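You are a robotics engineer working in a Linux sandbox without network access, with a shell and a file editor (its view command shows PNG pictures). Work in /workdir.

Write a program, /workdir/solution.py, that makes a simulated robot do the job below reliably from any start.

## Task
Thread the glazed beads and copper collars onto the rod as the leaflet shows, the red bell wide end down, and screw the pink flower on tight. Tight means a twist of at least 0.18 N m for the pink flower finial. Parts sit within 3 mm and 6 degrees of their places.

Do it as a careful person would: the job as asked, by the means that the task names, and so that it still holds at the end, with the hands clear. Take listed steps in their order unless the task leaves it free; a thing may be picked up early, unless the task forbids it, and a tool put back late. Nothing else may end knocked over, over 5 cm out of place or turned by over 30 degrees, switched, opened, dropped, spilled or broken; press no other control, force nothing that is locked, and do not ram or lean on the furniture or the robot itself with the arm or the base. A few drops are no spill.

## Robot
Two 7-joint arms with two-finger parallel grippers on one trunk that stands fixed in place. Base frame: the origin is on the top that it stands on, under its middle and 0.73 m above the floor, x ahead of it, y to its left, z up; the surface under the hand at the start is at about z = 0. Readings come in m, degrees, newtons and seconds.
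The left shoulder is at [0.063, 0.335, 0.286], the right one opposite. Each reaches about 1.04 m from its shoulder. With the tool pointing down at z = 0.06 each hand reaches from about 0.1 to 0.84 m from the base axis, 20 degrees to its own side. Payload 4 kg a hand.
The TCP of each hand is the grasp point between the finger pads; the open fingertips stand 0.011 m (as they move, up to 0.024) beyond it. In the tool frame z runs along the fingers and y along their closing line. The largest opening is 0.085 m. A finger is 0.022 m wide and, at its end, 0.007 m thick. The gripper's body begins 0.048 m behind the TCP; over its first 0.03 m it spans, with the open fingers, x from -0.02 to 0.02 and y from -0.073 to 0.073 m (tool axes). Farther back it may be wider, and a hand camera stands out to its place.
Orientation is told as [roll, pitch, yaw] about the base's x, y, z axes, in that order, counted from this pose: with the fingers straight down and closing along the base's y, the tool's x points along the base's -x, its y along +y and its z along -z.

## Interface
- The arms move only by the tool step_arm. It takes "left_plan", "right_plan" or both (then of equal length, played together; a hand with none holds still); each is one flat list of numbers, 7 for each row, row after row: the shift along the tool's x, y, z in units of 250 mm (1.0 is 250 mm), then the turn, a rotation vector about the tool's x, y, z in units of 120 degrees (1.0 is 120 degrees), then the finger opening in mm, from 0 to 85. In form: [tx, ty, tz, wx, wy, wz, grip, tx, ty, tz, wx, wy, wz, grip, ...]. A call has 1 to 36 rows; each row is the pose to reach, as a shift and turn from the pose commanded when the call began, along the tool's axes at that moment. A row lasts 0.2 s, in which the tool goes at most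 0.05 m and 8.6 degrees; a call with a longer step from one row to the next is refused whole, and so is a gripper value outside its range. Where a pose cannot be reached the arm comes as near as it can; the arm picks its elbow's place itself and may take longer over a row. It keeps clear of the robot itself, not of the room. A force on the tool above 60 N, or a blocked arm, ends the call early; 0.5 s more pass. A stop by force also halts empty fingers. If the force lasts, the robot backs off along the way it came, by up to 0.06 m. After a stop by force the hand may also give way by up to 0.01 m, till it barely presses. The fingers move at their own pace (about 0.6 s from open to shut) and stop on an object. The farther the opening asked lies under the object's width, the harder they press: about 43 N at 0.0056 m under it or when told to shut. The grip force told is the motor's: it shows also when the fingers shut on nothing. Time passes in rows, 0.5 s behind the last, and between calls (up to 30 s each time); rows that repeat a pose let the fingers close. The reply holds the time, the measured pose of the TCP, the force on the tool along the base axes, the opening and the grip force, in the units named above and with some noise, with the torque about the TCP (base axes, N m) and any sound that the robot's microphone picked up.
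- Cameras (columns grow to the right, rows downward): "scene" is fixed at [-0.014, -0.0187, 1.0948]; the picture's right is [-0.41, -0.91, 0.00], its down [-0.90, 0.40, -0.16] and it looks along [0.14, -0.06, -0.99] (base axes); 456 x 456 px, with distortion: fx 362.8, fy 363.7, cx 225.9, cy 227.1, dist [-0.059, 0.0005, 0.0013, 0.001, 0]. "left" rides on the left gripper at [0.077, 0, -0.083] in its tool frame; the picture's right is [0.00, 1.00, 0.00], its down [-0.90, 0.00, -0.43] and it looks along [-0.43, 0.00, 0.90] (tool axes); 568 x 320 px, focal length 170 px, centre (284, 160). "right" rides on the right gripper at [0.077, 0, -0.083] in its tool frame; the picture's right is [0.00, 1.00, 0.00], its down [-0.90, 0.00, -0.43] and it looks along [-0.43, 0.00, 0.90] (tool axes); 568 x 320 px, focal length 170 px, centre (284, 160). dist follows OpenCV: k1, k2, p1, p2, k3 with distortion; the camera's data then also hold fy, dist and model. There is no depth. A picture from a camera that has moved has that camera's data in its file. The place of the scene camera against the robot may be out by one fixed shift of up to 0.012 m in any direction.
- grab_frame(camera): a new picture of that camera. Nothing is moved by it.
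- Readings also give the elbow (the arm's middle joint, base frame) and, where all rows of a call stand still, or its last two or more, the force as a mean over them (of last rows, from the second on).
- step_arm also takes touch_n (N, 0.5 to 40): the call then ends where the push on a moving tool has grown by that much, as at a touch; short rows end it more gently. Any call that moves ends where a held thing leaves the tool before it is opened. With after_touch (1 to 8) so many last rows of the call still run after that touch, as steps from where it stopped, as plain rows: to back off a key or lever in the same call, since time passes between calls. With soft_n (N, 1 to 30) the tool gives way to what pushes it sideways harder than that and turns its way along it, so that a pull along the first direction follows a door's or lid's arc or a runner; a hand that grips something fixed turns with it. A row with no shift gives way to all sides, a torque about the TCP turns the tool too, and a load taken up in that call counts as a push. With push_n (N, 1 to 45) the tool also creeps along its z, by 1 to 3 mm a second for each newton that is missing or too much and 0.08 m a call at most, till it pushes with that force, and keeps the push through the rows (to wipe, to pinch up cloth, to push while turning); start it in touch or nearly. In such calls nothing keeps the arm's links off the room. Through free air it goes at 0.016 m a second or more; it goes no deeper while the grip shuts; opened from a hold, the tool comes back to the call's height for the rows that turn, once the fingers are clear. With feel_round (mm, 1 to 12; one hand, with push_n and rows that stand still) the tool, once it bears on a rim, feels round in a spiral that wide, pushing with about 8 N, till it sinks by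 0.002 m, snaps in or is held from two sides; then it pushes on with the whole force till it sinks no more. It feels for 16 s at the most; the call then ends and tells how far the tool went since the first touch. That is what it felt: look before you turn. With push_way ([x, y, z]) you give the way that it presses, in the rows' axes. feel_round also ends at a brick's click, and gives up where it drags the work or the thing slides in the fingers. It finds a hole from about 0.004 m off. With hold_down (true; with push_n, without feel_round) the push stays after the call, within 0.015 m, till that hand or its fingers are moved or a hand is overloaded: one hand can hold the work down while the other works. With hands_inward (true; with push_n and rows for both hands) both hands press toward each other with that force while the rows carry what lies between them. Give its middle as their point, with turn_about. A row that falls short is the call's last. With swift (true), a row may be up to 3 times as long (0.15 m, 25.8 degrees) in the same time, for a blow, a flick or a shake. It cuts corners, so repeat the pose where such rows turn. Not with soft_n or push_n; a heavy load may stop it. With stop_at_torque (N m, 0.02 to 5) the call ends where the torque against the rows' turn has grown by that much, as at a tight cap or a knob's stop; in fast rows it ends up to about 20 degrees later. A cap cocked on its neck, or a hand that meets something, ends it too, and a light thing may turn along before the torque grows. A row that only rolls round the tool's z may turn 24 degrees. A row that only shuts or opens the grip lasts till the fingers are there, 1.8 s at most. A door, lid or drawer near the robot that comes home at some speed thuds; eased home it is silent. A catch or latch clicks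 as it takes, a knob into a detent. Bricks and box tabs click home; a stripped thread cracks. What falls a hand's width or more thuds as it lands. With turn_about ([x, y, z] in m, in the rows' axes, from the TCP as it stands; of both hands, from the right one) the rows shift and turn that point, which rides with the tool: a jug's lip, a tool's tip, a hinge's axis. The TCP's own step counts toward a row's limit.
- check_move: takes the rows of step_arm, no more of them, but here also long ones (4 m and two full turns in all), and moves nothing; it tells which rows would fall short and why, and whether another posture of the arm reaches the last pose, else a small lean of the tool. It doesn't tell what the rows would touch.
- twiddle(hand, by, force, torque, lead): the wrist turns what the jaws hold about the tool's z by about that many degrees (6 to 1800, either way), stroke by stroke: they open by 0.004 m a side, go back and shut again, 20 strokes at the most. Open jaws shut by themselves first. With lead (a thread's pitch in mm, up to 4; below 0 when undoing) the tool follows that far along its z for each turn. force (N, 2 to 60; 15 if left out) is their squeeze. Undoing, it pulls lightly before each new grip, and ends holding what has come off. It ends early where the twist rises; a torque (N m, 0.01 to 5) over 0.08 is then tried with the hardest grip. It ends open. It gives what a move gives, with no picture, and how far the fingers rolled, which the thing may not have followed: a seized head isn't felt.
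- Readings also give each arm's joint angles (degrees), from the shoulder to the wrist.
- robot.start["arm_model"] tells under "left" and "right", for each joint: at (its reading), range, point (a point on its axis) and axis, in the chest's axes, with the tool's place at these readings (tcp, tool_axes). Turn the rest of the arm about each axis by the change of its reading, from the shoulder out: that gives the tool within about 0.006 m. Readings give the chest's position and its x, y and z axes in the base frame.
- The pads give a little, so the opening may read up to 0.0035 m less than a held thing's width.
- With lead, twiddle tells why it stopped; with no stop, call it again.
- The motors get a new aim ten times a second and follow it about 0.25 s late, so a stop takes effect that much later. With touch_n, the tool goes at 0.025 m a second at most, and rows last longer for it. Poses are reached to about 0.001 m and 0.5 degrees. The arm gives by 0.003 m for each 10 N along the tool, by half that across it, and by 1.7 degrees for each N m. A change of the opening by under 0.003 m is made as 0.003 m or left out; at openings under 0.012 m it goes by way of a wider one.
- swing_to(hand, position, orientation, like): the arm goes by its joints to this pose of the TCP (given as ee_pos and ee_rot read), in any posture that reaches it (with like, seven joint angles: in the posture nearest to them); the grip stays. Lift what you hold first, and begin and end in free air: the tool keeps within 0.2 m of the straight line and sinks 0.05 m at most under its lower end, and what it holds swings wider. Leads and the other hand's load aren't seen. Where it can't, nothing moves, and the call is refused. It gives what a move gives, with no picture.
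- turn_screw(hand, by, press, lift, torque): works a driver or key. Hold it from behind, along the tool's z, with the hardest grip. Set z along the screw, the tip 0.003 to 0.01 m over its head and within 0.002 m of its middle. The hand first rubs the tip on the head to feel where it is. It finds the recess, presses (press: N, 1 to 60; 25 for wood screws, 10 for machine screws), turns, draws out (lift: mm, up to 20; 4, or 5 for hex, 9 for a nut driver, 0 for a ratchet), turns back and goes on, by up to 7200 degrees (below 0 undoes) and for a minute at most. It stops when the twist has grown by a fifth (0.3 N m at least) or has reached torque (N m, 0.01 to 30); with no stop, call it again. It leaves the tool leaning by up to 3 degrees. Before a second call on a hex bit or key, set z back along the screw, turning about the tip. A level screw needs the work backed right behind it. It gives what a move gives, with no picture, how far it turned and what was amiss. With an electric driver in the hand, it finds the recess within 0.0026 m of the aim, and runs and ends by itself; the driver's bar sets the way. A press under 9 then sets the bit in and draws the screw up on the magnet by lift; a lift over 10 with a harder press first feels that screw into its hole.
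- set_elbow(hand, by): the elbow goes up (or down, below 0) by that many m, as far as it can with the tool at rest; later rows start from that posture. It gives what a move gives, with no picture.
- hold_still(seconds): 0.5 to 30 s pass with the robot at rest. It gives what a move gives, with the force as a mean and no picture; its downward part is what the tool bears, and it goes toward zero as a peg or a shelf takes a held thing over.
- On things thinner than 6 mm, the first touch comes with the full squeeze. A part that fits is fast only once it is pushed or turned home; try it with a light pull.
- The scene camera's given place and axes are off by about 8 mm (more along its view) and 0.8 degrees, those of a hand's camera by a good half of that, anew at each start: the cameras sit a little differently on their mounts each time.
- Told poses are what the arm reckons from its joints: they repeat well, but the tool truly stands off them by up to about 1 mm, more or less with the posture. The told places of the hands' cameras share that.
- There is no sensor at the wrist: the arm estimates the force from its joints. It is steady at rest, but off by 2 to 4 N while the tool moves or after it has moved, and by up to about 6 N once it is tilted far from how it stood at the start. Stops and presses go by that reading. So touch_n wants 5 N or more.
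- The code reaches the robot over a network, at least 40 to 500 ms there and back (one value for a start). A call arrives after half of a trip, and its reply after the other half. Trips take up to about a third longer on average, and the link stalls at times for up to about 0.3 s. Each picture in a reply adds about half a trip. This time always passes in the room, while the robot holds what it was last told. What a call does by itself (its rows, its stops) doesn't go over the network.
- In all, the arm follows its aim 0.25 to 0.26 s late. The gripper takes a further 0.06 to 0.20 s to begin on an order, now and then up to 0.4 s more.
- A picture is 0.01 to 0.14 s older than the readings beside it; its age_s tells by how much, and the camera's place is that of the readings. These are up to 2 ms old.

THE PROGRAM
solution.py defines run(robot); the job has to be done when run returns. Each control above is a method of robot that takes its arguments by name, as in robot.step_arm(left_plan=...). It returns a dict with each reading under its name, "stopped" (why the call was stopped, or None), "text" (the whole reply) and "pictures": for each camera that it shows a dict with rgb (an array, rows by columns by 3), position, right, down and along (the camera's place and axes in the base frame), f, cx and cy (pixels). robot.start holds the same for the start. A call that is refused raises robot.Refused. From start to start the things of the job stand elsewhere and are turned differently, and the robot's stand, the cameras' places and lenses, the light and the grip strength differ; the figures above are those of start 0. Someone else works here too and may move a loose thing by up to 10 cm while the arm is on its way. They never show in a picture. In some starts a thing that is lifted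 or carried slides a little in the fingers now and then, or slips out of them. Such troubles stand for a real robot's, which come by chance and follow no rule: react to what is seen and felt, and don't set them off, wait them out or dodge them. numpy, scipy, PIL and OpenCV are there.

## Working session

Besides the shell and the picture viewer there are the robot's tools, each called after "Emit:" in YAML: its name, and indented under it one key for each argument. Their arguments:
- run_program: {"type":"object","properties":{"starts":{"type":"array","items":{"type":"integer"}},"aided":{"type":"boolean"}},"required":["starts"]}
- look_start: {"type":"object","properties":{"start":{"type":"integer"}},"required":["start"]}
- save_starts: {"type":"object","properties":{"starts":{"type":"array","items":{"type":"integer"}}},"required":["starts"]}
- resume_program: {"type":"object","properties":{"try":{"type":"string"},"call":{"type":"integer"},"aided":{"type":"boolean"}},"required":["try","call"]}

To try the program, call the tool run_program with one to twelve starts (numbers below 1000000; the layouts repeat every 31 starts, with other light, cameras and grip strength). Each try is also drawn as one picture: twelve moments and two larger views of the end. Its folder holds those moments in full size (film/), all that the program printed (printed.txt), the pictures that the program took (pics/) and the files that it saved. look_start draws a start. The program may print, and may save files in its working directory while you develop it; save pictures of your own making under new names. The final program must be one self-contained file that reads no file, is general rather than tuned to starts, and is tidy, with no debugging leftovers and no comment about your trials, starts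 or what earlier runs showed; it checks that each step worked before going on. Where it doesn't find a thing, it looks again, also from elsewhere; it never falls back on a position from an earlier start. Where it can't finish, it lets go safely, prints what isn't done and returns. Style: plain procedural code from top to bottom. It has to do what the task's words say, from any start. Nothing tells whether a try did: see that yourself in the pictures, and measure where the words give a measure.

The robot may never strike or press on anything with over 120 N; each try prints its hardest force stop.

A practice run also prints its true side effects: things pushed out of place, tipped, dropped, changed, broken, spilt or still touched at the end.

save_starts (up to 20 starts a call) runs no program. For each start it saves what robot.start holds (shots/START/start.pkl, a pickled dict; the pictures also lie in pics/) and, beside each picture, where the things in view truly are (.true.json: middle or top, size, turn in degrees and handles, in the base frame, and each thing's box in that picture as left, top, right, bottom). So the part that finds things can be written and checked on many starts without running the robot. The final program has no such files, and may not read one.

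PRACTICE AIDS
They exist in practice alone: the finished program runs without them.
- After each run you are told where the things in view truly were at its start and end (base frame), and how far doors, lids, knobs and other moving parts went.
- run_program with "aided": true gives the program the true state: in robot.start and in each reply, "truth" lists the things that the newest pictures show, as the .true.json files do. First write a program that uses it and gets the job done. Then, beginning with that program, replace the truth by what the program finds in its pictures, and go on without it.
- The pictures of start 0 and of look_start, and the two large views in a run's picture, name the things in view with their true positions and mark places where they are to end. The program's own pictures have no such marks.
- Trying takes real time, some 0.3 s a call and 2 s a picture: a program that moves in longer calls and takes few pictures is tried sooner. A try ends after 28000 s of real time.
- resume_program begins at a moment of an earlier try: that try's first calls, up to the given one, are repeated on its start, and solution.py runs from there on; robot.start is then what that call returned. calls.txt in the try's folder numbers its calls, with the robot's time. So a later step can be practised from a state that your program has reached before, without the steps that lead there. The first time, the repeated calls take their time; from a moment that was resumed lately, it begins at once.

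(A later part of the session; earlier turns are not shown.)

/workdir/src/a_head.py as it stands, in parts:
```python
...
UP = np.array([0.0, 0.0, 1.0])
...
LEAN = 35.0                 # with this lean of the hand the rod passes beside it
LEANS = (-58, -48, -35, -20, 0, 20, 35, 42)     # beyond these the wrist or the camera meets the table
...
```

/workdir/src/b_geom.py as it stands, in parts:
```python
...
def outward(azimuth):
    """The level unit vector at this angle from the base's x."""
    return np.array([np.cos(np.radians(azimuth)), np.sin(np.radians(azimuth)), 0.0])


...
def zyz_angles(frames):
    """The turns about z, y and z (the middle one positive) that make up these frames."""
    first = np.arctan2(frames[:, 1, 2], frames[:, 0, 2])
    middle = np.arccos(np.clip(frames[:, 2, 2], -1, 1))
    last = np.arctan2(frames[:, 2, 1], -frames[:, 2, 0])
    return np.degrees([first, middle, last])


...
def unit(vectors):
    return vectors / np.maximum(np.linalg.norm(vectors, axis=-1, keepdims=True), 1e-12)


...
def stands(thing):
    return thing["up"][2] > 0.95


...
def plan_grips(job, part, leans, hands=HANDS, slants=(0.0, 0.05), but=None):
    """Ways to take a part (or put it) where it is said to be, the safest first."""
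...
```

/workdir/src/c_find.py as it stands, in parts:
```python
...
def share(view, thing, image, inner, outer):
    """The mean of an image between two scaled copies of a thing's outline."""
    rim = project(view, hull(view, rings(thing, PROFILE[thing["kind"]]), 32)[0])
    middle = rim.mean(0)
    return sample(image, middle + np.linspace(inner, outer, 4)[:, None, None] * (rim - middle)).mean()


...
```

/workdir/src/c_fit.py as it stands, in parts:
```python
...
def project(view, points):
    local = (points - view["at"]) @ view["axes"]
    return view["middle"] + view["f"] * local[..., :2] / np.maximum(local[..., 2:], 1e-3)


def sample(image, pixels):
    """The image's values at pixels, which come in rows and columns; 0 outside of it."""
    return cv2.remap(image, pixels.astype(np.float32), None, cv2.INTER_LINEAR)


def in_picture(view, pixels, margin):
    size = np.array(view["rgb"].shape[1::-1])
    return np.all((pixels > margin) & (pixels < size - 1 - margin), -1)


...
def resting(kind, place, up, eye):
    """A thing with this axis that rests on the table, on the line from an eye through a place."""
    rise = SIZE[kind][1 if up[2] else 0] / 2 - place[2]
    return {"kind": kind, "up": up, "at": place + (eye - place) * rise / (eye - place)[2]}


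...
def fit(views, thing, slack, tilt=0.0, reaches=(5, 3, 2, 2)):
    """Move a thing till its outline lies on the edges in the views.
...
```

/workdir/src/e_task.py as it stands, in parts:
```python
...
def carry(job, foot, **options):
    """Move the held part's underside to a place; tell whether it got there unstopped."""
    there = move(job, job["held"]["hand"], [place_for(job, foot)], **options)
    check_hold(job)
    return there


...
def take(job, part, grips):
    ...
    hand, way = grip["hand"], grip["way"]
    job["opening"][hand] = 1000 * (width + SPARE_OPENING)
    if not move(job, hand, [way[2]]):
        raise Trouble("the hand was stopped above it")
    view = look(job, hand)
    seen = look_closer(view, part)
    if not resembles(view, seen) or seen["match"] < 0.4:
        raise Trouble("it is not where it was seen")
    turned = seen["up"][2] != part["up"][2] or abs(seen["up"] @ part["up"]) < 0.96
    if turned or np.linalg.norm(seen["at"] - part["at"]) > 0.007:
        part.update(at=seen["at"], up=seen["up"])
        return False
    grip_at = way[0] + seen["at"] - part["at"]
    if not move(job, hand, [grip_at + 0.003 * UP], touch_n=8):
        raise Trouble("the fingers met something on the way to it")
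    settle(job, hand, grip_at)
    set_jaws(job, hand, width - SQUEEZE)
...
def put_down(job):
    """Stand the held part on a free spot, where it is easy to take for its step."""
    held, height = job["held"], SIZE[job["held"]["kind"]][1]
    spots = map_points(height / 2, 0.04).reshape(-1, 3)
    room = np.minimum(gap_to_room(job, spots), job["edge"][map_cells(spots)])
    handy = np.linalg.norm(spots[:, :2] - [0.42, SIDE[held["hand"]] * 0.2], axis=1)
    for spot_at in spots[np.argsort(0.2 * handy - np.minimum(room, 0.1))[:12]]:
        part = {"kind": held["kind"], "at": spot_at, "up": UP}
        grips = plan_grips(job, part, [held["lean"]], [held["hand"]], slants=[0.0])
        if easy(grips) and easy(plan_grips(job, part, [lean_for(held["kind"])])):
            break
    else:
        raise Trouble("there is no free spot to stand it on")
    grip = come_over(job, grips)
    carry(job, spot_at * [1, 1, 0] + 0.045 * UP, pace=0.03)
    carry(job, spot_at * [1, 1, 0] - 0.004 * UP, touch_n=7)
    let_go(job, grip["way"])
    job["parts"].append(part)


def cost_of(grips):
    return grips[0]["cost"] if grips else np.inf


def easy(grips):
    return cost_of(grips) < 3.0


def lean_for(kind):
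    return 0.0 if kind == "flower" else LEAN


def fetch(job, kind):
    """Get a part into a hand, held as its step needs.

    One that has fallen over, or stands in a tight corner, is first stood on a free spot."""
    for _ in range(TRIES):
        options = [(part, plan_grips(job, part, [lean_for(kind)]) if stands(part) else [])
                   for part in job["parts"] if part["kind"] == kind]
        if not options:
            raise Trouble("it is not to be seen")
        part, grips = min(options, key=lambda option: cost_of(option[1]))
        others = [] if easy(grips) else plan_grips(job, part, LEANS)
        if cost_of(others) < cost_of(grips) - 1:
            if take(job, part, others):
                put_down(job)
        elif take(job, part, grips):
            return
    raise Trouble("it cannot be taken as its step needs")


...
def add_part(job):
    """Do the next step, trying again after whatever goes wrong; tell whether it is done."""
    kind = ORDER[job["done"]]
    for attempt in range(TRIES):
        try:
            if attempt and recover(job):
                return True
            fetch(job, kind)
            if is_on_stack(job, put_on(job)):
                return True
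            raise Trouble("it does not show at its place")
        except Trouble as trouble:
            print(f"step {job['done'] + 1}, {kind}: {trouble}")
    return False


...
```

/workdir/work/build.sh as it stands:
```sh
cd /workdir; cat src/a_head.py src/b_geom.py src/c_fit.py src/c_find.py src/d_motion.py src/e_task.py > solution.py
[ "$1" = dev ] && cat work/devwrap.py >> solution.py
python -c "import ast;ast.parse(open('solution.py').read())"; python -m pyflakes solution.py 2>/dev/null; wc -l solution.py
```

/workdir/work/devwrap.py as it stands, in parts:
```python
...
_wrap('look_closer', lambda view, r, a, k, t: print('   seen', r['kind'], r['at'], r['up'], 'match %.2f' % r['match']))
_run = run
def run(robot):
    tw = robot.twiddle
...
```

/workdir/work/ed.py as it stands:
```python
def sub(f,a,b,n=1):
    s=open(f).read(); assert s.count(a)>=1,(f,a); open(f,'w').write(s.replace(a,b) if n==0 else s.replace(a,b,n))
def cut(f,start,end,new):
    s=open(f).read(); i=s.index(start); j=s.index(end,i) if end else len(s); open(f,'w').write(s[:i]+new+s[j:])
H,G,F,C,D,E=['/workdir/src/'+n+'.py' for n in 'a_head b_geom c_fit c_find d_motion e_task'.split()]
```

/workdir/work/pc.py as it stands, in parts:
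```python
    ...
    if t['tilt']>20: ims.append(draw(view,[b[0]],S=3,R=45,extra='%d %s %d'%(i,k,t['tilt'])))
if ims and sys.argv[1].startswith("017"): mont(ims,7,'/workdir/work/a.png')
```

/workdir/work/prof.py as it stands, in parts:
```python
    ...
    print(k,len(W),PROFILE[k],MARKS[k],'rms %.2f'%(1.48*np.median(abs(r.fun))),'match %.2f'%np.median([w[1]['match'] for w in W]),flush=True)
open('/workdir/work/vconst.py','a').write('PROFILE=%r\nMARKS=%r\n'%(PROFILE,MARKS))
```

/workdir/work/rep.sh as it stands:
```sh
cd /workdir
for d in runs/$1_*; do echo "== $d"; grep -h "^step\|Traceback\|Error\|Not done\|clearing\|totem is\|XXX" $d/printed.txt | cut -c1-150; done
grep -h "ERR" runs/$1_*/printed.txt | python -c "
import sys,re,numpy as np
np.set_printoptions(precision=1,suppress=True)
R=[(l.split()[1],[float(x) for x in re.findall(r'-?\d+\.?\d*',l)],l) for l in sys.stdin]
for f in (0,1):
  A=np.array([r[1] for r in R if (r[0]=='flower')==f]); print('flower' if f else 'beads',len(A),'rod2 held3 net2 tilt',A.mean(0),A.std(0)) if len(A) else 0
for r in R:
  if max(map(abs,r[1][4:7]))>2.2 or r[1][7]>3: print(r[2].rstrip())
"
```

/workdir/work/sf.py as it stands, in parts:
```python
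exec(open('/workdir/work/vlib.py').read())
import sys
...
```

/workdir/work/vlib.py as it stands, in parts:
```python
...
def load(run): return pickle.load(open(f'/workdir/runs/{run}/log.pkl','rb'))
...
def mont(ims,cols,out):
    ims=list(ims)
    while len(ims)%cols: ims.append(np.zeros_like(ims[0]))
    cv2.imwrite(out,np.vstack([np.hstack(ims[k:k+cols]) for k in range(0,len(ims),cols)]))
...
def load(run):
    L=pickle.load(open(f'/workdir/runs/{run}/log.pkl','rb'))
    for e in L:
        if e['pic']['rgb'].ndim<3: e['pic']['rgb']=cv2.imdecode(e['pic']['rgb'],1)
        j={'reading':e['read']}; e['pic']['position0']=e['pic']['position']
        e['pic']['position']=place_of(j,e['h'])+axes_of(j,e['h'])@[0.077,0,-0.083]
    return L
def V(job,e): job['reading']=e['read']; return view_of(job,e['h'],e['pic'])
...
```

```bash
cd /workdir; python - <<'EOF'
exec(open('/workdir/work/ed.py').read())
sub(E,'seen["up"][2] != part["up"][2] or','stands(seen) != stands(part) or')
cut(E,'    for spot_at in spots[np.argsort','    carry(job, spot_at * [1, 1, 0] + 0.045','''    options = [{"kind": held["kind"], "at": at, "up": UP}
               for at in spots[np.argsort(0.2 * handy - np.minimum(room, 0.1))[:12]]]
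    part, grips = min(((part, plan_grips(job, part, [held["lean"]], [held["hand"]], [0.0]))
                       for part in options),
                      key=lambda option: cost_of(option[1]) + cost_of(plan_take(job, option[0])))
    grip = come_over(job, grips)
''')
sub(E,'spot_at * [1, 1, 0]','part["at"] * [1, 1, 0]',0)
cut(E,'def easy','def fetch','''def plan_take(job, part):
    """Ways to take a part so that it is held as its step needs."""
    return plan_grips(job, part, [0.0 if part["kind"] == "flower" else LEAN]) if stands(part) else []


''')
sub(E,'''        options = [(part, plan_grips(job, part, [lean_for(kind)]) if stands(part) else [])
                   for part in job["parts"] if part["kind"] == kind]''','''        options = [(part, plan_take(job, part)) for part in job["parts"] if part["kind"] == kind]''')
sub(E,'others = [] if easy(grips) else plan_grips(job, part, LEANS)','others = plan_grips(job, part, LEANS) if cost_of(grips) > 3 else []')
sub('/workdir/work/devwrap.py',"_run = run\n","""COUNT = {}
def _guard(name, most):
    f = globals()[name]
    def g(job, *a, **k):
        COUNT[name, job['done']] = COUNT.get((name, job['done']), 0) + 1
        if COUNT[name, job['done']] > most: raise SystemError('XXX too many ' + name)
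        return f(job, *a, **k)
    globals()[name] = g
_guard('take', 7); _guard('recover', 3)
_run = run
""")
open('/workdir/work/vconst.py','a').write('\ndef lean_for(kind): return 0.0 if kind=="flower" else LEAN\n')
EOF
grep -n "lean_for\|easy(" src/*.py; sed -n '/^def take/,/^# ------/p' src/e_task.py; sh work/build.sh dev
cat > work/t.py <<'EOF'
exec(open('/workdir/work/vlib.py').read())
job=pickle.load(open('work/j.pkl','rb'))
for p in list(job['parts']):
    if stands(p): continue
    g=plan_grips(job,p,LEANS)[0]; print(p['kind'],g['hand'],round(g['azimuth']),np.degrees(np.arcsin(-g['axes'][2, 0])).round(),g['lean'].round(),round(g['askew']),round(g['cost'],1),end=' | ')
    j=dict(job,parts=[q for q in job['parts'] if q is not p],held=dict(kind=p['kind'],hand=g['hand'],lean=g['lean']))
    def come_over(job,grips): print([(x['azimuth'],round(x['cost'],1),x['way'][0],x['joints'].round()) for x in grips[:1]]); raise Trouble
    try: put_down(j)
    except Trouble: pass
EOF
python work/t.py
```

```text
def take(job, part, grips):
    """Grip a loose part after a close look, and lift it; or else note how it lies and tell so."""
    kind, (width, height, _) = part["kind"], SIZE[part["kind"]]
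    grip = come_over(job, grips)
    hand, way = grip["hand"], grip["way"]
    job["opening"][hand] = 1000 * (width + SPARE_OPENING)
    if not move(job, hand, [way[2]]):
        raise Trouble("the hand was stopped above it")
    view = look(job, hand)
    seen = look_closer(view, part)
    if not resembles(view, seen) or seen["match"] < 0.4:
        raise Trouble("it is not where it was seen")
    turned = stands(seen) != stands(part) or abs(seen["up"] @ part["up"]) < 0.96
    if turned or np.linalg.norm(seen["at"] - part["at"]) > 0.007:
        part.update(at=seen["at"], up=seen["up"])
        return False
    grip_at = way[0] + seen["at"] - part["at"]
    if not move(job, hand, [grip_at + 0.003 * UP], touch_n=8):
        raise Trouble("the fingers met something on the way to it")
    settle(job, hand, grip_at)
    set_jaws(job, hand, width - SQUEEZE)
    foot = axes_of(job, hand).T @ (seen["at"] - height / 2 * grip["up"] - place_of(job, hand))
    job["held"] = {"kind": kind, "hand": hand, "lean": grip["lean"], "foot": foot * [1, 0, 1],
                   "seems": 0.0}
    job["parts"] = [other for other in job["parts"] if other is not part]
    check_hold(job)
    if stands(part):
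        view = look(job, hand)
        seen, job["held"]["seems"] = see_held(job, view, [0.0])
        if not resembles(view, seen):
            let_go(job, way)
            raise Trouble("the grip on it does not look right")
    move(job, hand, way[[2, -1]], pace=0.03)
    check_hold(job)
    return True


def let_go(job, way):
    """Open the fingers and back off from the part, as the way leads."""
    hand, width = job["held"]["hand"], SIZE[job["held"]["kind"]][0]
    job["held"] = None
    set_jaws(job, hand, width + SPARE_OPENING)
    shift(job, hand, way[2] - way[0], pace=0.02)


def put_down(job):
    """Stand the held part on a free spot, where it is easy to take for its step."""
    held, height = job["held"], SIZE[job["held"]["kind"]][1]
    spots = map_points(height / 2, 0.04).reshape(-1, 3)
    room = np.minimum(gap_to_room(job, spots), job["edge"][map_cells(spots)])
    handy = np.linalg.norm(spots[:, :2] - [0.42, SIDE[held["hand"]] * 0.2], axis=1)
    options = [{"kind": held["kind"], "at": at, "up": UP}
               for at in spots[np.argsort(0.2 * handy - np.minimum(room, 0.1))[:12]]]
    part, grips = min(((part, plan_grips(job, part, [held["lean"]], [held["hand"]], [0.0]))
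                       for part in options),
                      key=lambda option: cost_of(option[1]) + cost_of(plan_take(job, option[0])))
    grip = come_over(job, grips)
    carry(job, part["at"] * [1, 1, 0] + 0.045 * UP, pace=0.03)
    carry(job, part["at"] * [1, 1, 0] - 0.004 * UP, touch_n=7)
    let_go(job, grip["way"])
    job["parts"].append(part)


def cost_of(grips):
    return grips[0]["cost"] if grips else np.inf


def plan_take(job, part):
    """Ways to take a part so that it is held as its step needs."""
    return plan_grips(job, part, [0.0 if part["kind"] == "flower" else LEAN]) if stands(part) else []


def fetch(job, kind):
    """Get a part into a hand, held as its step needs.

    One that has fallen over, or stands in a tight corner, is first stood on a free spot."""
    for _ in range(TRIES):
        options = [(part, plan_take(job, part)) for part in job["parts"] if part["kind"] == kind]
        if not options:
            raise Trouble("it is not to be seen")
        part, grips = min(options, key=lambda option: cost_of(option[1]))
        others = plan_grips(job, part, LEANS) if cost_of(grips) > 3 else []
        if cost_of(others) < cost_of(grips) - 1:
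            if take(job, part, others):
                put_down(job)
        elif take(job, part, grips):
            return
    raise Trouble("it cannot be taken as its step needs")


# ---------------------------------------------------------------- building
1213 solution.py
blue left 210 35.0 -55.0 0 0.0 | [(20, np.float64(1.1), array([ 0.39, -0.02,  0.02]), array([  78.,   23.,    0.,   92.,   55.,   81., -115.]))]
red right 140 42.0 -72.0 66 6.6 | [(310, np.float64(3.5), array([ 0.31, -0.09,  0.02]), array([ 108.,   37.,   41.,   96.,   38.,   94., -126.]))]
yellow left 100 35.0 -55.0 0 0.0 | [(280, np.float64(0.8), array([0.6 , 0.34, 0.02]), array([-28.,  38.,   0.,  67., -51.,  96., 113.]))]
purple left 280 42.0 -48.0 0 0.0 | [(250, np.float64(0.8), array([0.44, 0.23, 0.02]), array([-14.,  25.,   0.,  84., -39., 100., 127.]))]
white left 80 20.0 -58.0 12 1.6 | [(130, np.float64(1.4), array([0.25, 0.41, 0.02]), array([  63.,   24.,   61.,  108.,   23.,   99., -131.]))]
orange left 110 35.0 -55.0 0 0.0 | [(300, np.float64(0.8), array([0.52, 0.51, 0.02]), array([-50.,  32.,   0.,  78., -50.,  94., 118.]))]
```

Emit:
resume_program:
  try: "017_start2"
  call: 278
  aided: true

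```text
start 2: the program ran to its end; ended at 1988 s after 485 calls; force stops 0; side effects: none; picture: runs/019_start2/film.png
truly, at the start (base frame, m): blue fluted bead middle [0.408, 0.031, 0.014], turned -2.0 degrees; copper collar middle [0.172, 0.207, 0.006], turned 9.0 degrees; yellow round bead middle [0.155, -0.141, 0.019], turned -158.0 degrees; green flat bead middle [0.474, 0.292, 0.008], turned -91.0 degrees; copper collar middle [0.059, 0.1, 0.006], turned -69.0 degrees; red bell bead middle [0.009, 0.195, 0.014], turned -8.0 degrees; white grooved bead middle [0.624, 0.327, 0.012], turned 79.0 degrees; copper collar middle [0.189, 0.259, 0.006], turned 169.0 degrees; purple barrel bead middle [0.192, 0.047, 0.013], turned -167.0 degrees; orange small bead middle [0.475, 0.412, 0.009], turned 133.0 degrees; pink flower finial middle [0.312, 0.334, 0.013], turned -76.0 degrees; glaze jar middle [0.449, -0.159, 0.053], turned -121.0 degrees; glaze jar middle [0.378, -0.251, 0.053], turned -135.0 degrees; totem base middle [0.293, 0.138, 0.128], turned -135.0 degrees; glaze jar middle [0.297, -0.332, 0.053], turned -149.0 degrees; totem leaflet middle [0.708, 0.15, 0.133], turned -133.0 degrees
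truly, at the end (base frame, m): blue fluted bead middle [0.293, 0.138, 0.046], turned 177.0 degrees; yellow round bead middle [0.293, 0.138, 0.09], turned -141.0 degrees; green flat bead middle [0.294, 0.139, 0.117], turned -150.0 degrees; red bell bead middle [0.293, 0.138, 0.15], turned 65.0 degrees; white grooved bead middle [0.293, 0.138, 0.176], turned 4.0 degrees; purple barrel bead middle [0.293, 0.138, 0.211], turned 19.0 degrees; orange small bead middle [0.294, 0.138, 0.233], turned 103.0 degrees; pink flower finial middle [0.293, 0.138, 0.255], turned -143.0 degrees
.....................................................................................................................................................................................................................................................................................................................................................................................................................................................................................................................................................................................................................................................................................................................................................................................................................................................................................................................................................................................................................................................................................................................................................................................................................................................................................................................................................................................................................................................................................................................................................................................................................................................................................................................................................................................................................................................................................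..............................................................................................................................................................................................................................................................................................................................................................................................................................................................................................................................................................................................................................................................................................................
```

```bash
cd /workdir; sh work/rep.sh 019; grep -h "STACK\|seen \|^step\|SURVEY" runs/019_start2/printed.txt | cut -c1-150; tail -n 12 runs/019_start2/printed.txt | grep -v "^\.\.\." | cut -c1-220; ls runs/019_start2
```

```text
== runs/019_start2
step 5, collar: it is not in the fingers
step 6, red: it is not where it was seen
The totem is built and the flower is tight.
beads 10 rod2 held3 net2 tilt [-0.4  1.  -0.4  0.6 -0.3  0.1  0.4  0.5] [0.6 0.3 0.9 0.4 0.3 1.2 0.3 0.7]
flower 1 rod2 held3 net2 tilt [ 1.2  0.2 -1.1  0.4  0.3  2.3 -0.3  0. ] [0. 0. 0. 0. 0. 0. 0. 0.]
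   ERR orange left rod [0.4 0.9] held [-1.9  0.5 -0.2] net [2.3 0.4] tilt 1
   ERR flower left rod [1.2 0.2] held [-1.1  0.4  0.3] net [ 2.3 -0.3] tilt 0
SURVEY 808 cpu 21 pic 10 base [0.2945 0.1376] [('blue', 0.402, -0.021, 0.028, [0.9, 0.5, 0.0]), ('green', 0.475, 0.292, 0.008), ('red', 0.271, -0.115,
   seen blue [ 0.4014 -0.0216  0.028 ] [0.866 0.5   0.   ] match 0.94
   seen blue [0.4811 0.5394 0.014 ] [-0.  0.  1.] match 0.86
STACK blue True ([0.293, 0.138, 0.046], 0)
   seen collar [0.1712 0.2078 0.0055] [0. 0. 1.] match 0.98
STACK collar True ([0.294, 0.138, 0.066], 0)
   seen yellow [0.6017 0.3411 0.024 ] [-0.1736  0.9848 -0.    ] match 0.89
   seen yellow [0.5997 0.3408 0.019 ] [ 0. -0.  1.] match 0.98
STACK yellow True ([0.293, 0.138, 0.09], 0)
   seen green [0.4757 0.2911 0.008 ] [ 0. -0.  1.] match 0.91
STACK green True ([0.294, 0.139, 0.117], 0)
   seen collar [0.1881 0.2606 0.0055] [0. 0. 1.] match 0.88
step 5, collar: it is not in the fingers
SURVEY 1209 cpu 14 pic 48 base [0.2944 0.1372] [('red', 0.271, -0.115, 0.014, [0.0, -0.0, -1.0]), ('flower', 0.463, 0.148, 0.013), ('purple', 0.358, 0
   seen collar [0.1789 0.2208 0.0055] [0. 0. 1.] match 0.98
STACK collar True ([0.294, 0.138, 0.131], 0)
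   seen red [ 0.2712 -0.1148  0.014 ] [-0. -0. -1.] match 0.81
   seen red [0.5565 0.2604 0.014 ] [-0.  0.  1.] match 0.21
step 6, red: it is not where it was seen
SURVEY 1392 cpu 12 pic 66 base [0.2943 0.1373] [('red', 0.559, 0.277, 0.014), ('flower', 0.463, 0.148, 0.013), ('purple', 0.358, 0.456, 0.022, [-0.2, 
   seen red [0.5599 0.2776 0.014 ] [-0. -0.  1.] match 0.95
STACK red True ([0.293, 0.138, 0.15], 0)
   seen white [0.3175 0.3418 0.021 ] [ 0.1736  0.9848 -0.    ] match 0.85
   seen white [0.5607 0.2986 0.012 ] [-0. -0.  1.] match 0.91
STACK white True ([0.293, 0.138, 0.176], 0)
   seen collar [0.0585 0.1007 0.0055] [-0. -0.  1.] match 1.00
STACK collar True ([0.294, 0.138, 0.194], 0)
   seen purple [0.3579 0.457  0.022 ] [-0.1736  0.9848 -0.    ] match 0.91
   seen purple [0.5203 0.2613 0.013 ] [-0. -0.  1.] match 0.91
STACK purple True ([0.293, 0.138, 0.212], 0)
   seen orange [0.483 0.42  0.018] [-0.342   0.9397  0.    ] match 0.91
   seen orange [0.5215 0.2563 0.009 ] [ 0. -0.  1.] match 0.98
STACK orange True ([0.294, 0.139, 0.234], 0)
   seen flower [0.4639 0.1477 0.013 ] [-0.  0.  1.] match 0.61
STACK flower True ([0.293, 0.138, 0.255], 0)
1769   short of [0.2929 0.1378 0.269 ] {'touch_n': 7} foot 0.2501 top 0.2430 | l [0.2932, 0.138, 0.2731] [0.1, -1.0, 0.1] 0.0496 [ 32   2  -7 111   0  66 -39] stopped in row 1 (left hand): the force on the tool changed b
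1769 pic 106 enter | l [0.2932, 0.138, 0.2731] [0.1, -1.0, 0.1] 0.0496 [ 32   2  -7 111   0  66 -39] stopped in row 1 (left hand): the force on the tool changed by as much 
   held slid 0.4 match 0.57
1833 twiddle 910.0 [0.19, 0.01, -0.01] | l [0.2943, 0.138, 0.2709] [-0.5, -0.6, -0.3] 0.0736 [ 18   2 -21 111   1  66 149]  
1893 twiddle 720.0 [0.24, 0.24, 0.13] | l [0.2942, 0.1378, 0.2675] [0.7, -1.3, -0.9] 0.0728 [ 15   3 -25 111   2  66 148]  
1962 twiddle 603.0 [-0.03, 0.09, 0.02] | l [0.2939, 0.1379, 0.2669] [-0.8, -0.6, -1.1] 0.0724 [ 20   2 -20 111   1  65  19] the twist at the wrist rose to the torque asked for 
1975 twiddle 1.0 [0.08, -0.08, 0.0] | l [0.294, 0.1379, 0.267] [-0.6, -0.5, -0.1] 0.0704 [ 19   2 -21 111   1  65  33] the twist at the wrist rose to the torque asked for 
1981 over az 50 lean 35->35 askew 0 cost 0.5 | l [0.3319, 0.1813, 0.3601] [0.4, -0.3, -2.0] 0.0672 [  2  11   1  94 -27  97 -49]  
1983 pic 107 view_stack | l [0.3306, 0.1811, 0.3433] [0.8, -0.6, -0.6] 0.0853 [  2  12   1  96 -26  94 -48]  
STACK flower True ([0.293, 0.138, 0.255], 0)
The totem is built and the flower is tight.
calls.txt
film
film.png
log.pkl
pics
printed.txt
solution.py
```

View /workdir/runs/019_start2/film.png

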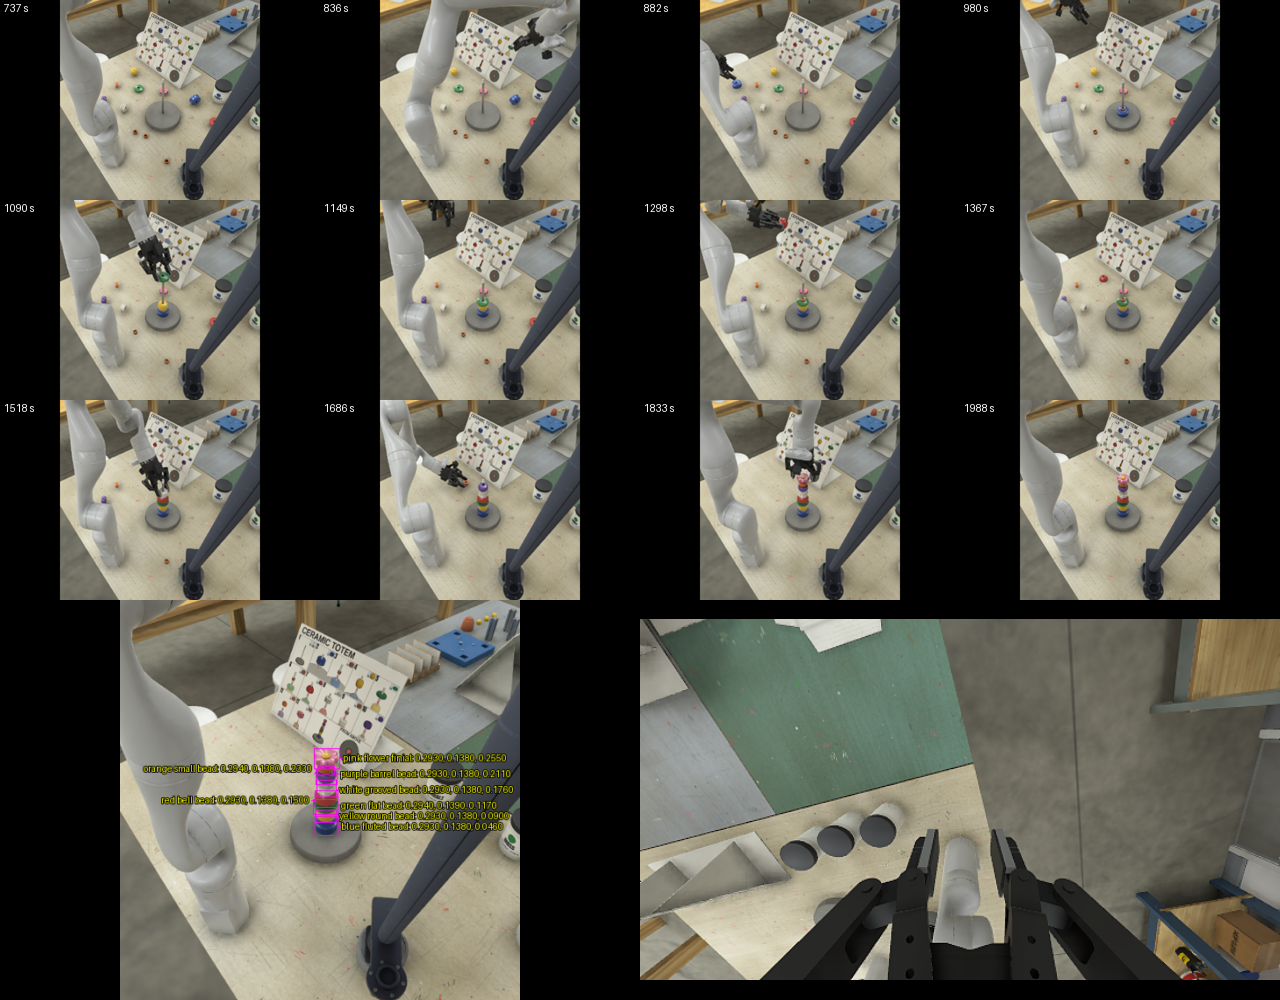

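```bash
cd /workdir; cat > work/lf.py <<'EOF'
exec(open('/workdir/work/vlib.py').read())
ims=[]
for d in sorted(glob.glob('/workdir/runs/01[467]_*')):
    run=d.split('/')[-1]; A=load(run); L=A[:10]; job={'mount':A[11]['state']['mount']}
    o=[o for e in L for o in e['truth'] if 'leaflet' in o['name']][0]
    u=outward(o['yaw']); v=outward(o['yaw']+90); v*=np.sign(v@o['centre']); c=np.array(o['centre'][:2]+[0])
    U,W=np.meshgrid(np.linspace(-.21,.21,300),np.linspace(1,0,212)); P=c+U[...,None]*u+(-.0965+.135*W)[...,None]*v+.265*W[...,None]*UP
    n=unit(-.265*v+.135*UP); best=None
    for e in L:
        view=V(job,e); px=project(view,P); ok=in_picture(view,px,0)&~((px[...,1]>190)&(abs(px[...,0]-284)>55)&(abs(px[...,0]-284)<230)); s=ok.mean()**4*((view['at']-P[106,150])@n)/np.linalg.norm(view['at']-P[106,150])**3
        if best is None or s>best[0]: best=(s,sample(view['rgb'],px))
    im=np.uint8(best[1][...,::-1]).copy(); cv2.putText(im,run,(2,10),0,.4,(255,0,255),1); ims.append(im)
mont(ims,6,'/workdir/work/a.png')
EOF
python work/lf.py
```

```text
Traceback (most recent call last):
  File "/workdir/work/lf.py", line 5, in <module>
    o=[o for e in L for o in e['truth'] if 'leaflet' in o['name']][0]
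      ~~~~~~~~~~~~~~~~~~~~~~~~~~~~~~~~~~~~~~~~~~~~~~~~~~~~~~~~~~~~^^^
IndexError: list index out of range
```

View /workdir/work/a.png

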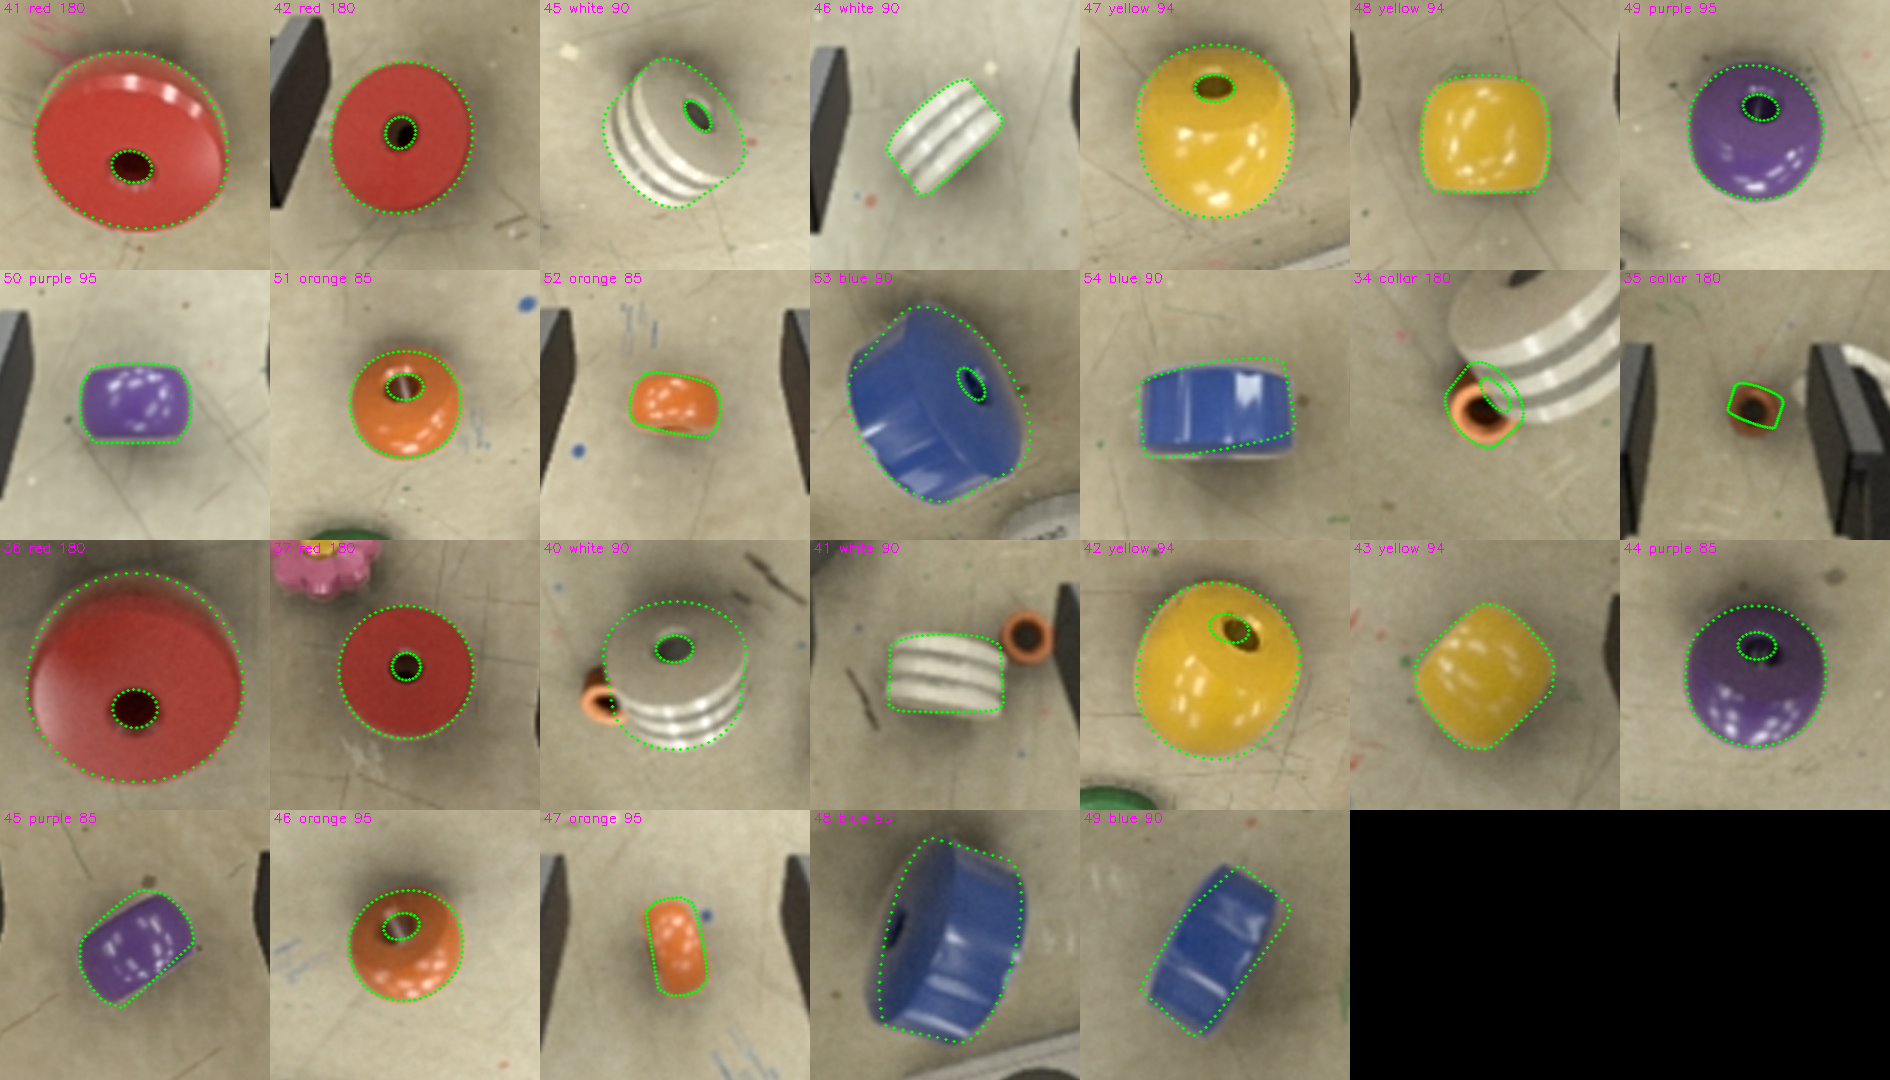

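```bash
cd /workdir; sed -i "s/    o=\[o for e in L for o in e\['truth'\] if 'leaflet' in o\['name'\]\]\[0\]/    o=[o for o in pickle.load(open('work\/allt.pkl','rb'))[int(run.split('start')[1])%31] if 'leaflet' in o['name']][0]/" work/lf.py; python work/lf.py && echo ok
```

```text
Traceback (most recent call last):
  File "/workdir/work/lf.py", line 5, in <module>
    o=[o for o in pickle.load(open('work/allt.pkl','rb'))[int(run.split('start')[1])%31] if 'leaflet' in o['name']][0]
      ~~~~~~~~~~~~~~~~~~~~~~~~~~~~~~~~~~~~~~~~~~~~~~~~~~~~~~~~~~~~~~~~~~~~~~~~~~~~~~~~~~~~~~~~~~~~~~~~~~~~~~~~~~~~~^^^
IndexError: list index out of range
```

View /workdir/work/a.png

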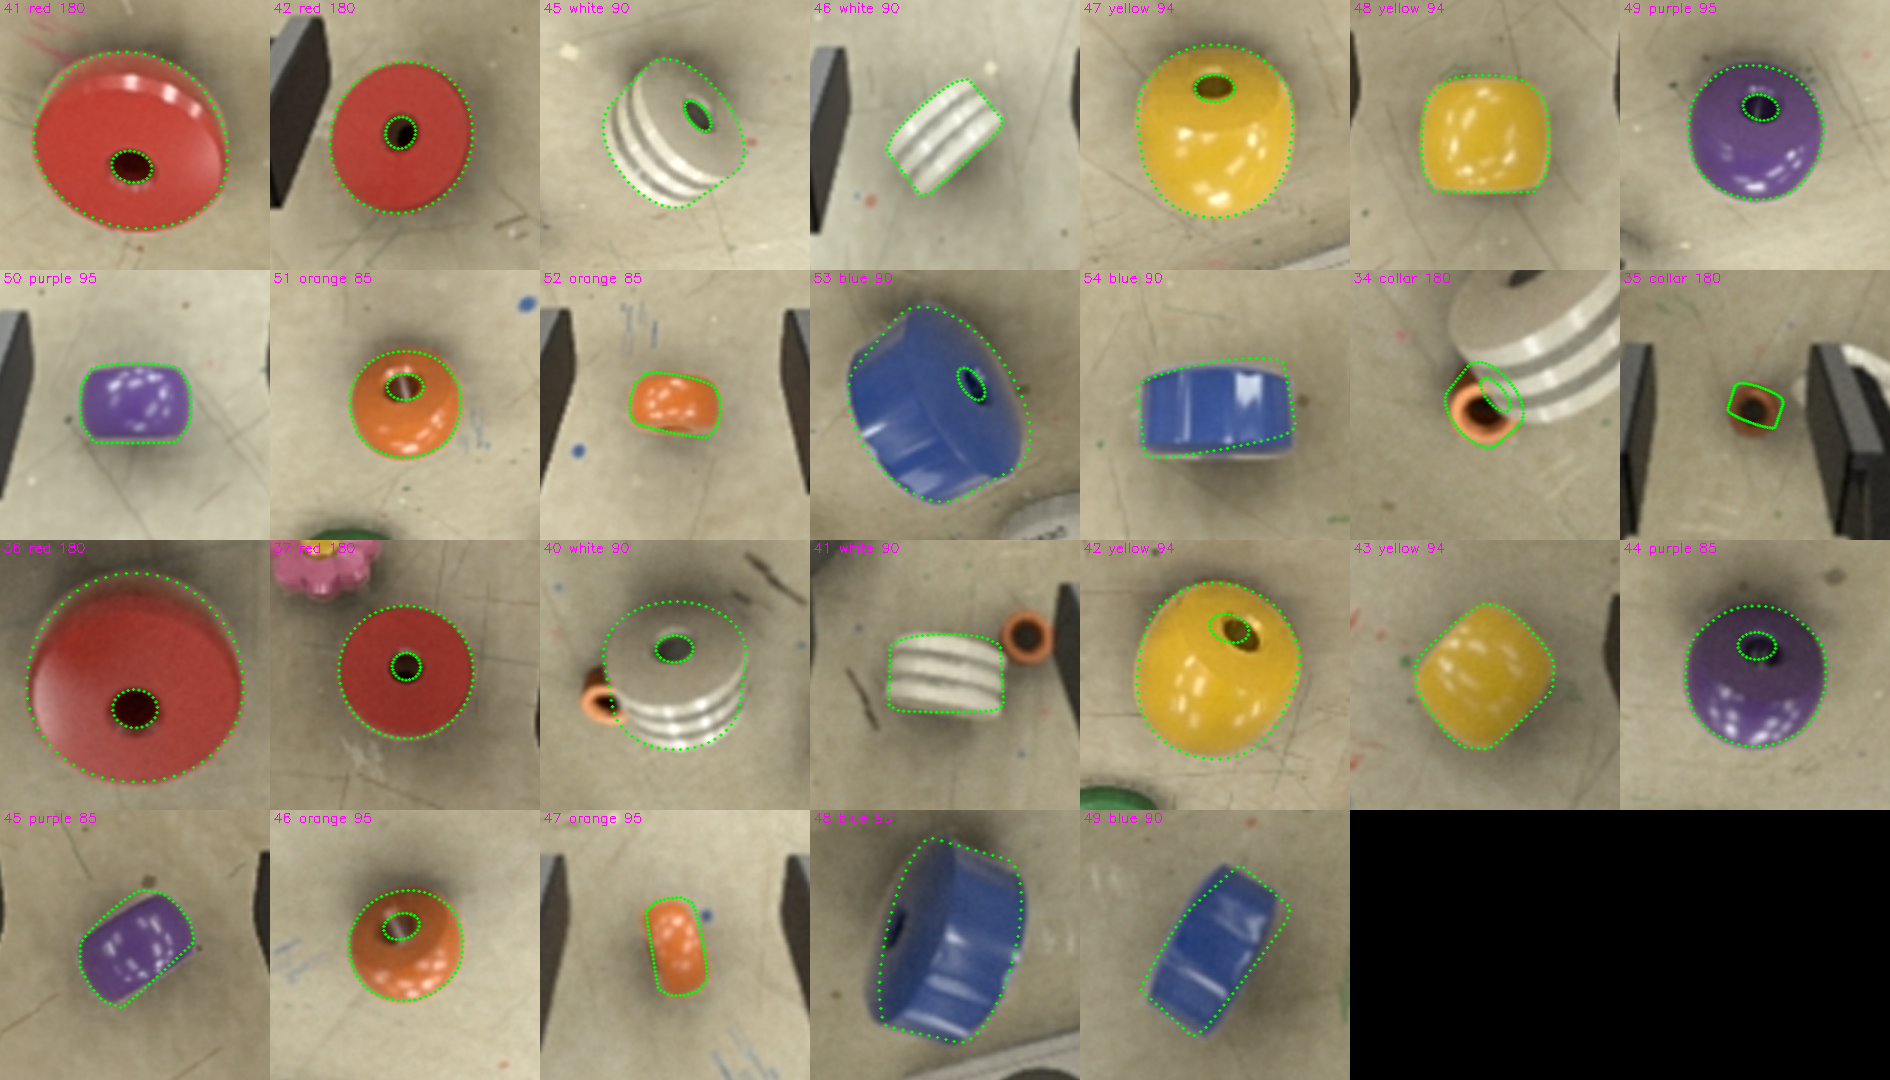

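```bash
cd /workdir; python - <<'EOF'
import pickle
A=pickle.load(open('/workdir/work/allt.pkl','rb'))
print([s for s in A if not any('leaflet' in o['name'] for o in A[s])])
EOF
sed -i "s/    o=\[o for o in pickle.load(open('work\/allt.pkl','rb'))\[int(run.split('start')\[1\])%31\] if 'leaflet' in o\['name'\]\]\[0\]/    o=[o for e in A for o in e['truth'] if 'leaflet' in o['name']]\n    if not o: print('none',run); ims.append(cv2.resize(np.uint8(L[2]['pic']['rgb'][...,::-1]),(300,212))); continue\n    o=o[0]/" work/lf.py; python work/lf.py && echo ok
```

```text
[7]
ok
```

View /workdir/work/a.png

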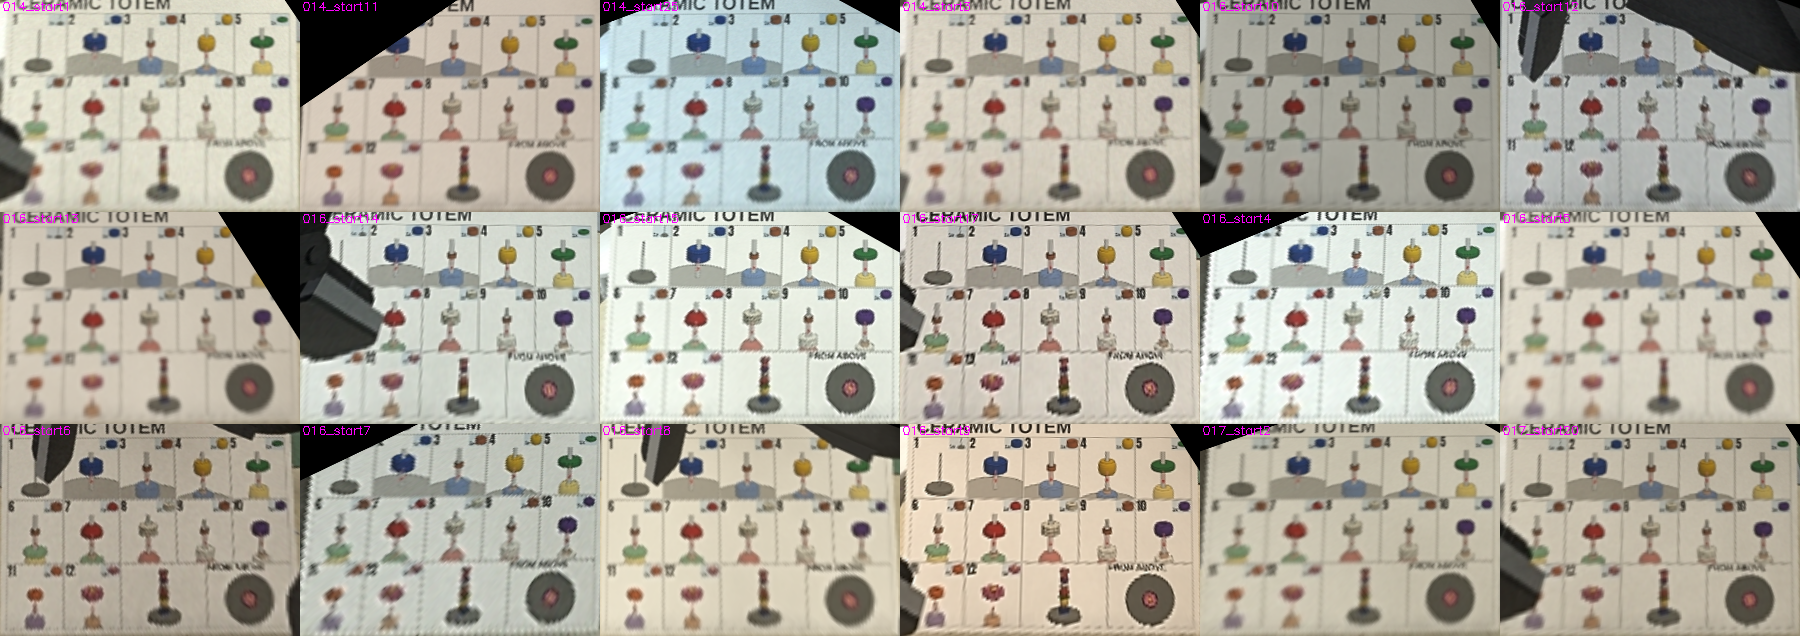

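```bash
cd /workdir; python - <<'EOF'
exec(open('/workdir/work/ed.py').read())
sub(E,'''        except Trouble as trouble:
            print(f"step''','''        except (Trouble, job["robot"].Refused) as trouble:
            print(f"step''')
sub(E,'''    except Trouble as trouble:
        print(f"clearing''','''    except (Trouble, job["robot"].Refused) as trouble:
        print(f"clearing''')
sub(E,'''    except Trouble as trouble:
        print(trouble)''','''    except (Trouble, robot.Refused) as trouble:
        print(trouble)''')
cut(E,'''    options = [{"kind": held["kind"], "at": at''','    grip = come_over(job, grips)\n    carry','''    options = []
    for at in spots[np.argsort(0.2 * handy - np.minimum(room, 0.1))[:12]]:
        part = {"kind": held["kind"], "at": at, "up": UP}
        grips = plan_grips(job, part, [held["lean"]], [held["hand"]], slants=[0.0])
        options.append((cost_of(grips) + cost_of(plan_take(job, part)), part, grips))
    _, part, grips = min(options, key=lambda option: option[0])
''')
sub(E,'''    return plan_grips(job, part, [0.0 if part["kind"] == "flower" else LEAN]) if stands(part) else []''','''    lean = 0.0 if part["kind"] == "flower" else LEAN
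    return plan_grips(job, part, [lean]) if stands(part) else []''')
sub(E,'''    """Grip a loose part after a close look, and lift it; or else note how it lies and tell so."""''','''    """Look closely at a loose part, then grip and lift it; tell whether that is done.

    If it lies otherwise than was thought, it is left there and its record is put right."""''')
EOF
sh work/build.sh; awk 'length>100{print FILENAME":"FNR": "length": "$0}' src/*.py
```

```text
1153 solution.py
src/a_head.py:1: 101: """Build the ceramic totem: thread the beads and collars in the leaflet's order, screw the flower on.
src/a_head.py:57: 103: TONES = np.float32([[0.2, 0.2, 0.2], [0.7, -0.7, 0.0], [0.4, 0.4, -0.8]])   # edges are sought in these
src/a_head.py:77: 102: LEANS = (-58, -48, -35, -20, 0, 20, 35, 42)     # beyond these the wrist or the camera meets the table
src/b_geom.py:89: 101:     j5, j6, j7 = zyz_angles(np.stack([np.cross(hinge, fore), hinge, fore], 1) @ (axes * [-1, -1, 1]))
src/c_find.py:40: 102:     return sample(image, middle + np.linspace(inner, outer, 4)[:, None, None] * (rim - middle)).mean()
src/c_find.py:63: 102:             fits = [fit([view], resting(kind, at, up, view["at"]), (0.01, 0.01, 0.0), reaches=reaches)
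src/c_find.py:128: 102:         at, shown_in = np.median([one["at"] for one in group], axis=0), [one["view"] for one in group]
src/d_motion.py:98: 102:     """Swing to a pose given as (x, y, z, azimuth, lean) for the left hand, mirrored for the right."""
src/d_motion.py:112: 103:     """With the other hand parked, rise and swing to a raised pose, if need be by way of the middle."""
```

```bash
cd /workdir; python - <<'EOF'
exec(open('/workdir/work/ed.py').read())
sub(H,'''"""Build the ceramic totem: thread the beads and collars in the leaflet's order, screw the flower on.''','''"""Build the ceramic totem: thread beads and collars in the leaflet's order, screw the flower on.''')
sub(H,'''TONES = np.float32([[0.2, 0.2, 0.2], [0.7, -0.7, 0.0], [0.4, 0.4, -0.8]])   # edges are sought in these
''','''
# Edges are sought in three tones: brightness, red against green, and yellow against blue.
TONES = np.float32([[0.2, 0.2, 0.2], [0.7, -0.7, 0.0], [0.4, 0.4, -0.8]])
''')
sub(H,'''LEANS = (-58, -48, -35, -20, 0, 20, 35, 42)     # beyond these the wrist or the camera meets the table''','''LEANS = (-58, -48, -35, -20, 0, 20, 35, 42)     # beyond these the hand meets the table''')
sub(G,'''    j5, j6, j7 = zyz_angles(np.stack([np.cross(hinge, fore), hinge, fore], 1) @ (axes * [-1, -1, 1]))''','''    forearm = np.stack([np.cross(hinge, fore), hinge, fore], 1)
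    j5, j6, j7 = zyz_angles(forearm @ (axes * [-1, -1, 1]))''')
sub(C,'''    middle = rim.mean(0)
    return sample(image, middle + np.linspace(inner, outer, 4)[:, None, None] * (rim - middle)).mean()''','''    middle, scales = rim.mean(0), np.linspace(inner, outer, 4)[:, None, None]
    return sample(image, middle + scales * (rim - middle)).mean()''')
sub(C,'''            fits = [fit([view], resting(kind, at, up, view["at"]), (0.01, 0.01, 0.0), reaches=reaches)
                    for up in ups]''','''            fits = [fit([view], resting(kind, at, up, view["at"]), (0.01, 0.01, 0.0),
                        reaches=reaches) for up in ups]''')
sub(C,'''        at, shown_in = np.median([one["at"] for one in group], axis=0), [one["view"] for one in group]''','''        at = np.median([one["at"] for one in group], axis=0)
        shown_in = [one["view"] for one in group]''')
sub(D,'''Swing to a pose given as (x, y, z, azimuth, lean) for the left hand, mirrored for the right.''','''Swing to a pose (x, y, z, azimuth, lean) of the left hand, or the right to its mirror image.''')
sub(D,'''Swing to a pose (x, y, z, azimuth, lean) of the left hand, or the right to its mirror image.''','''Swing the left hand to a pose (x, y, z, azimuth, lean), or the right to its mirror image.''')
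sub(D,'''With the other hand parked, rise and swing to a raised pose, if need be by way of the middle.''','''Park the other hand, then rise and swing to a pose, if need be by way of the middle.''')
EOF
sh work/build.sh; awk 'length>100{print FILENAME":"FNR": "length": "$0}' src/*.py; sed -i "s/_guard('take', 7); _guard('recover', 3)/_guard('take', 9); _guard('recover', 4)/" work/devwrap.py; sh work/build.sh dev; python work/sv.py 016_start4 016_start9
```

```text
1157 solution.py
1221 solution.py
016_start4 20.8 11 2.0 [0.  0.4 0.  0.  0.9 0.  0.  0.  1.7 0.  0. ]
016_start9 21.3 11 1.6 [0.  1.3 0.  1.3 0.1 0.1 0.  0.  0.  0.  0. ]
```

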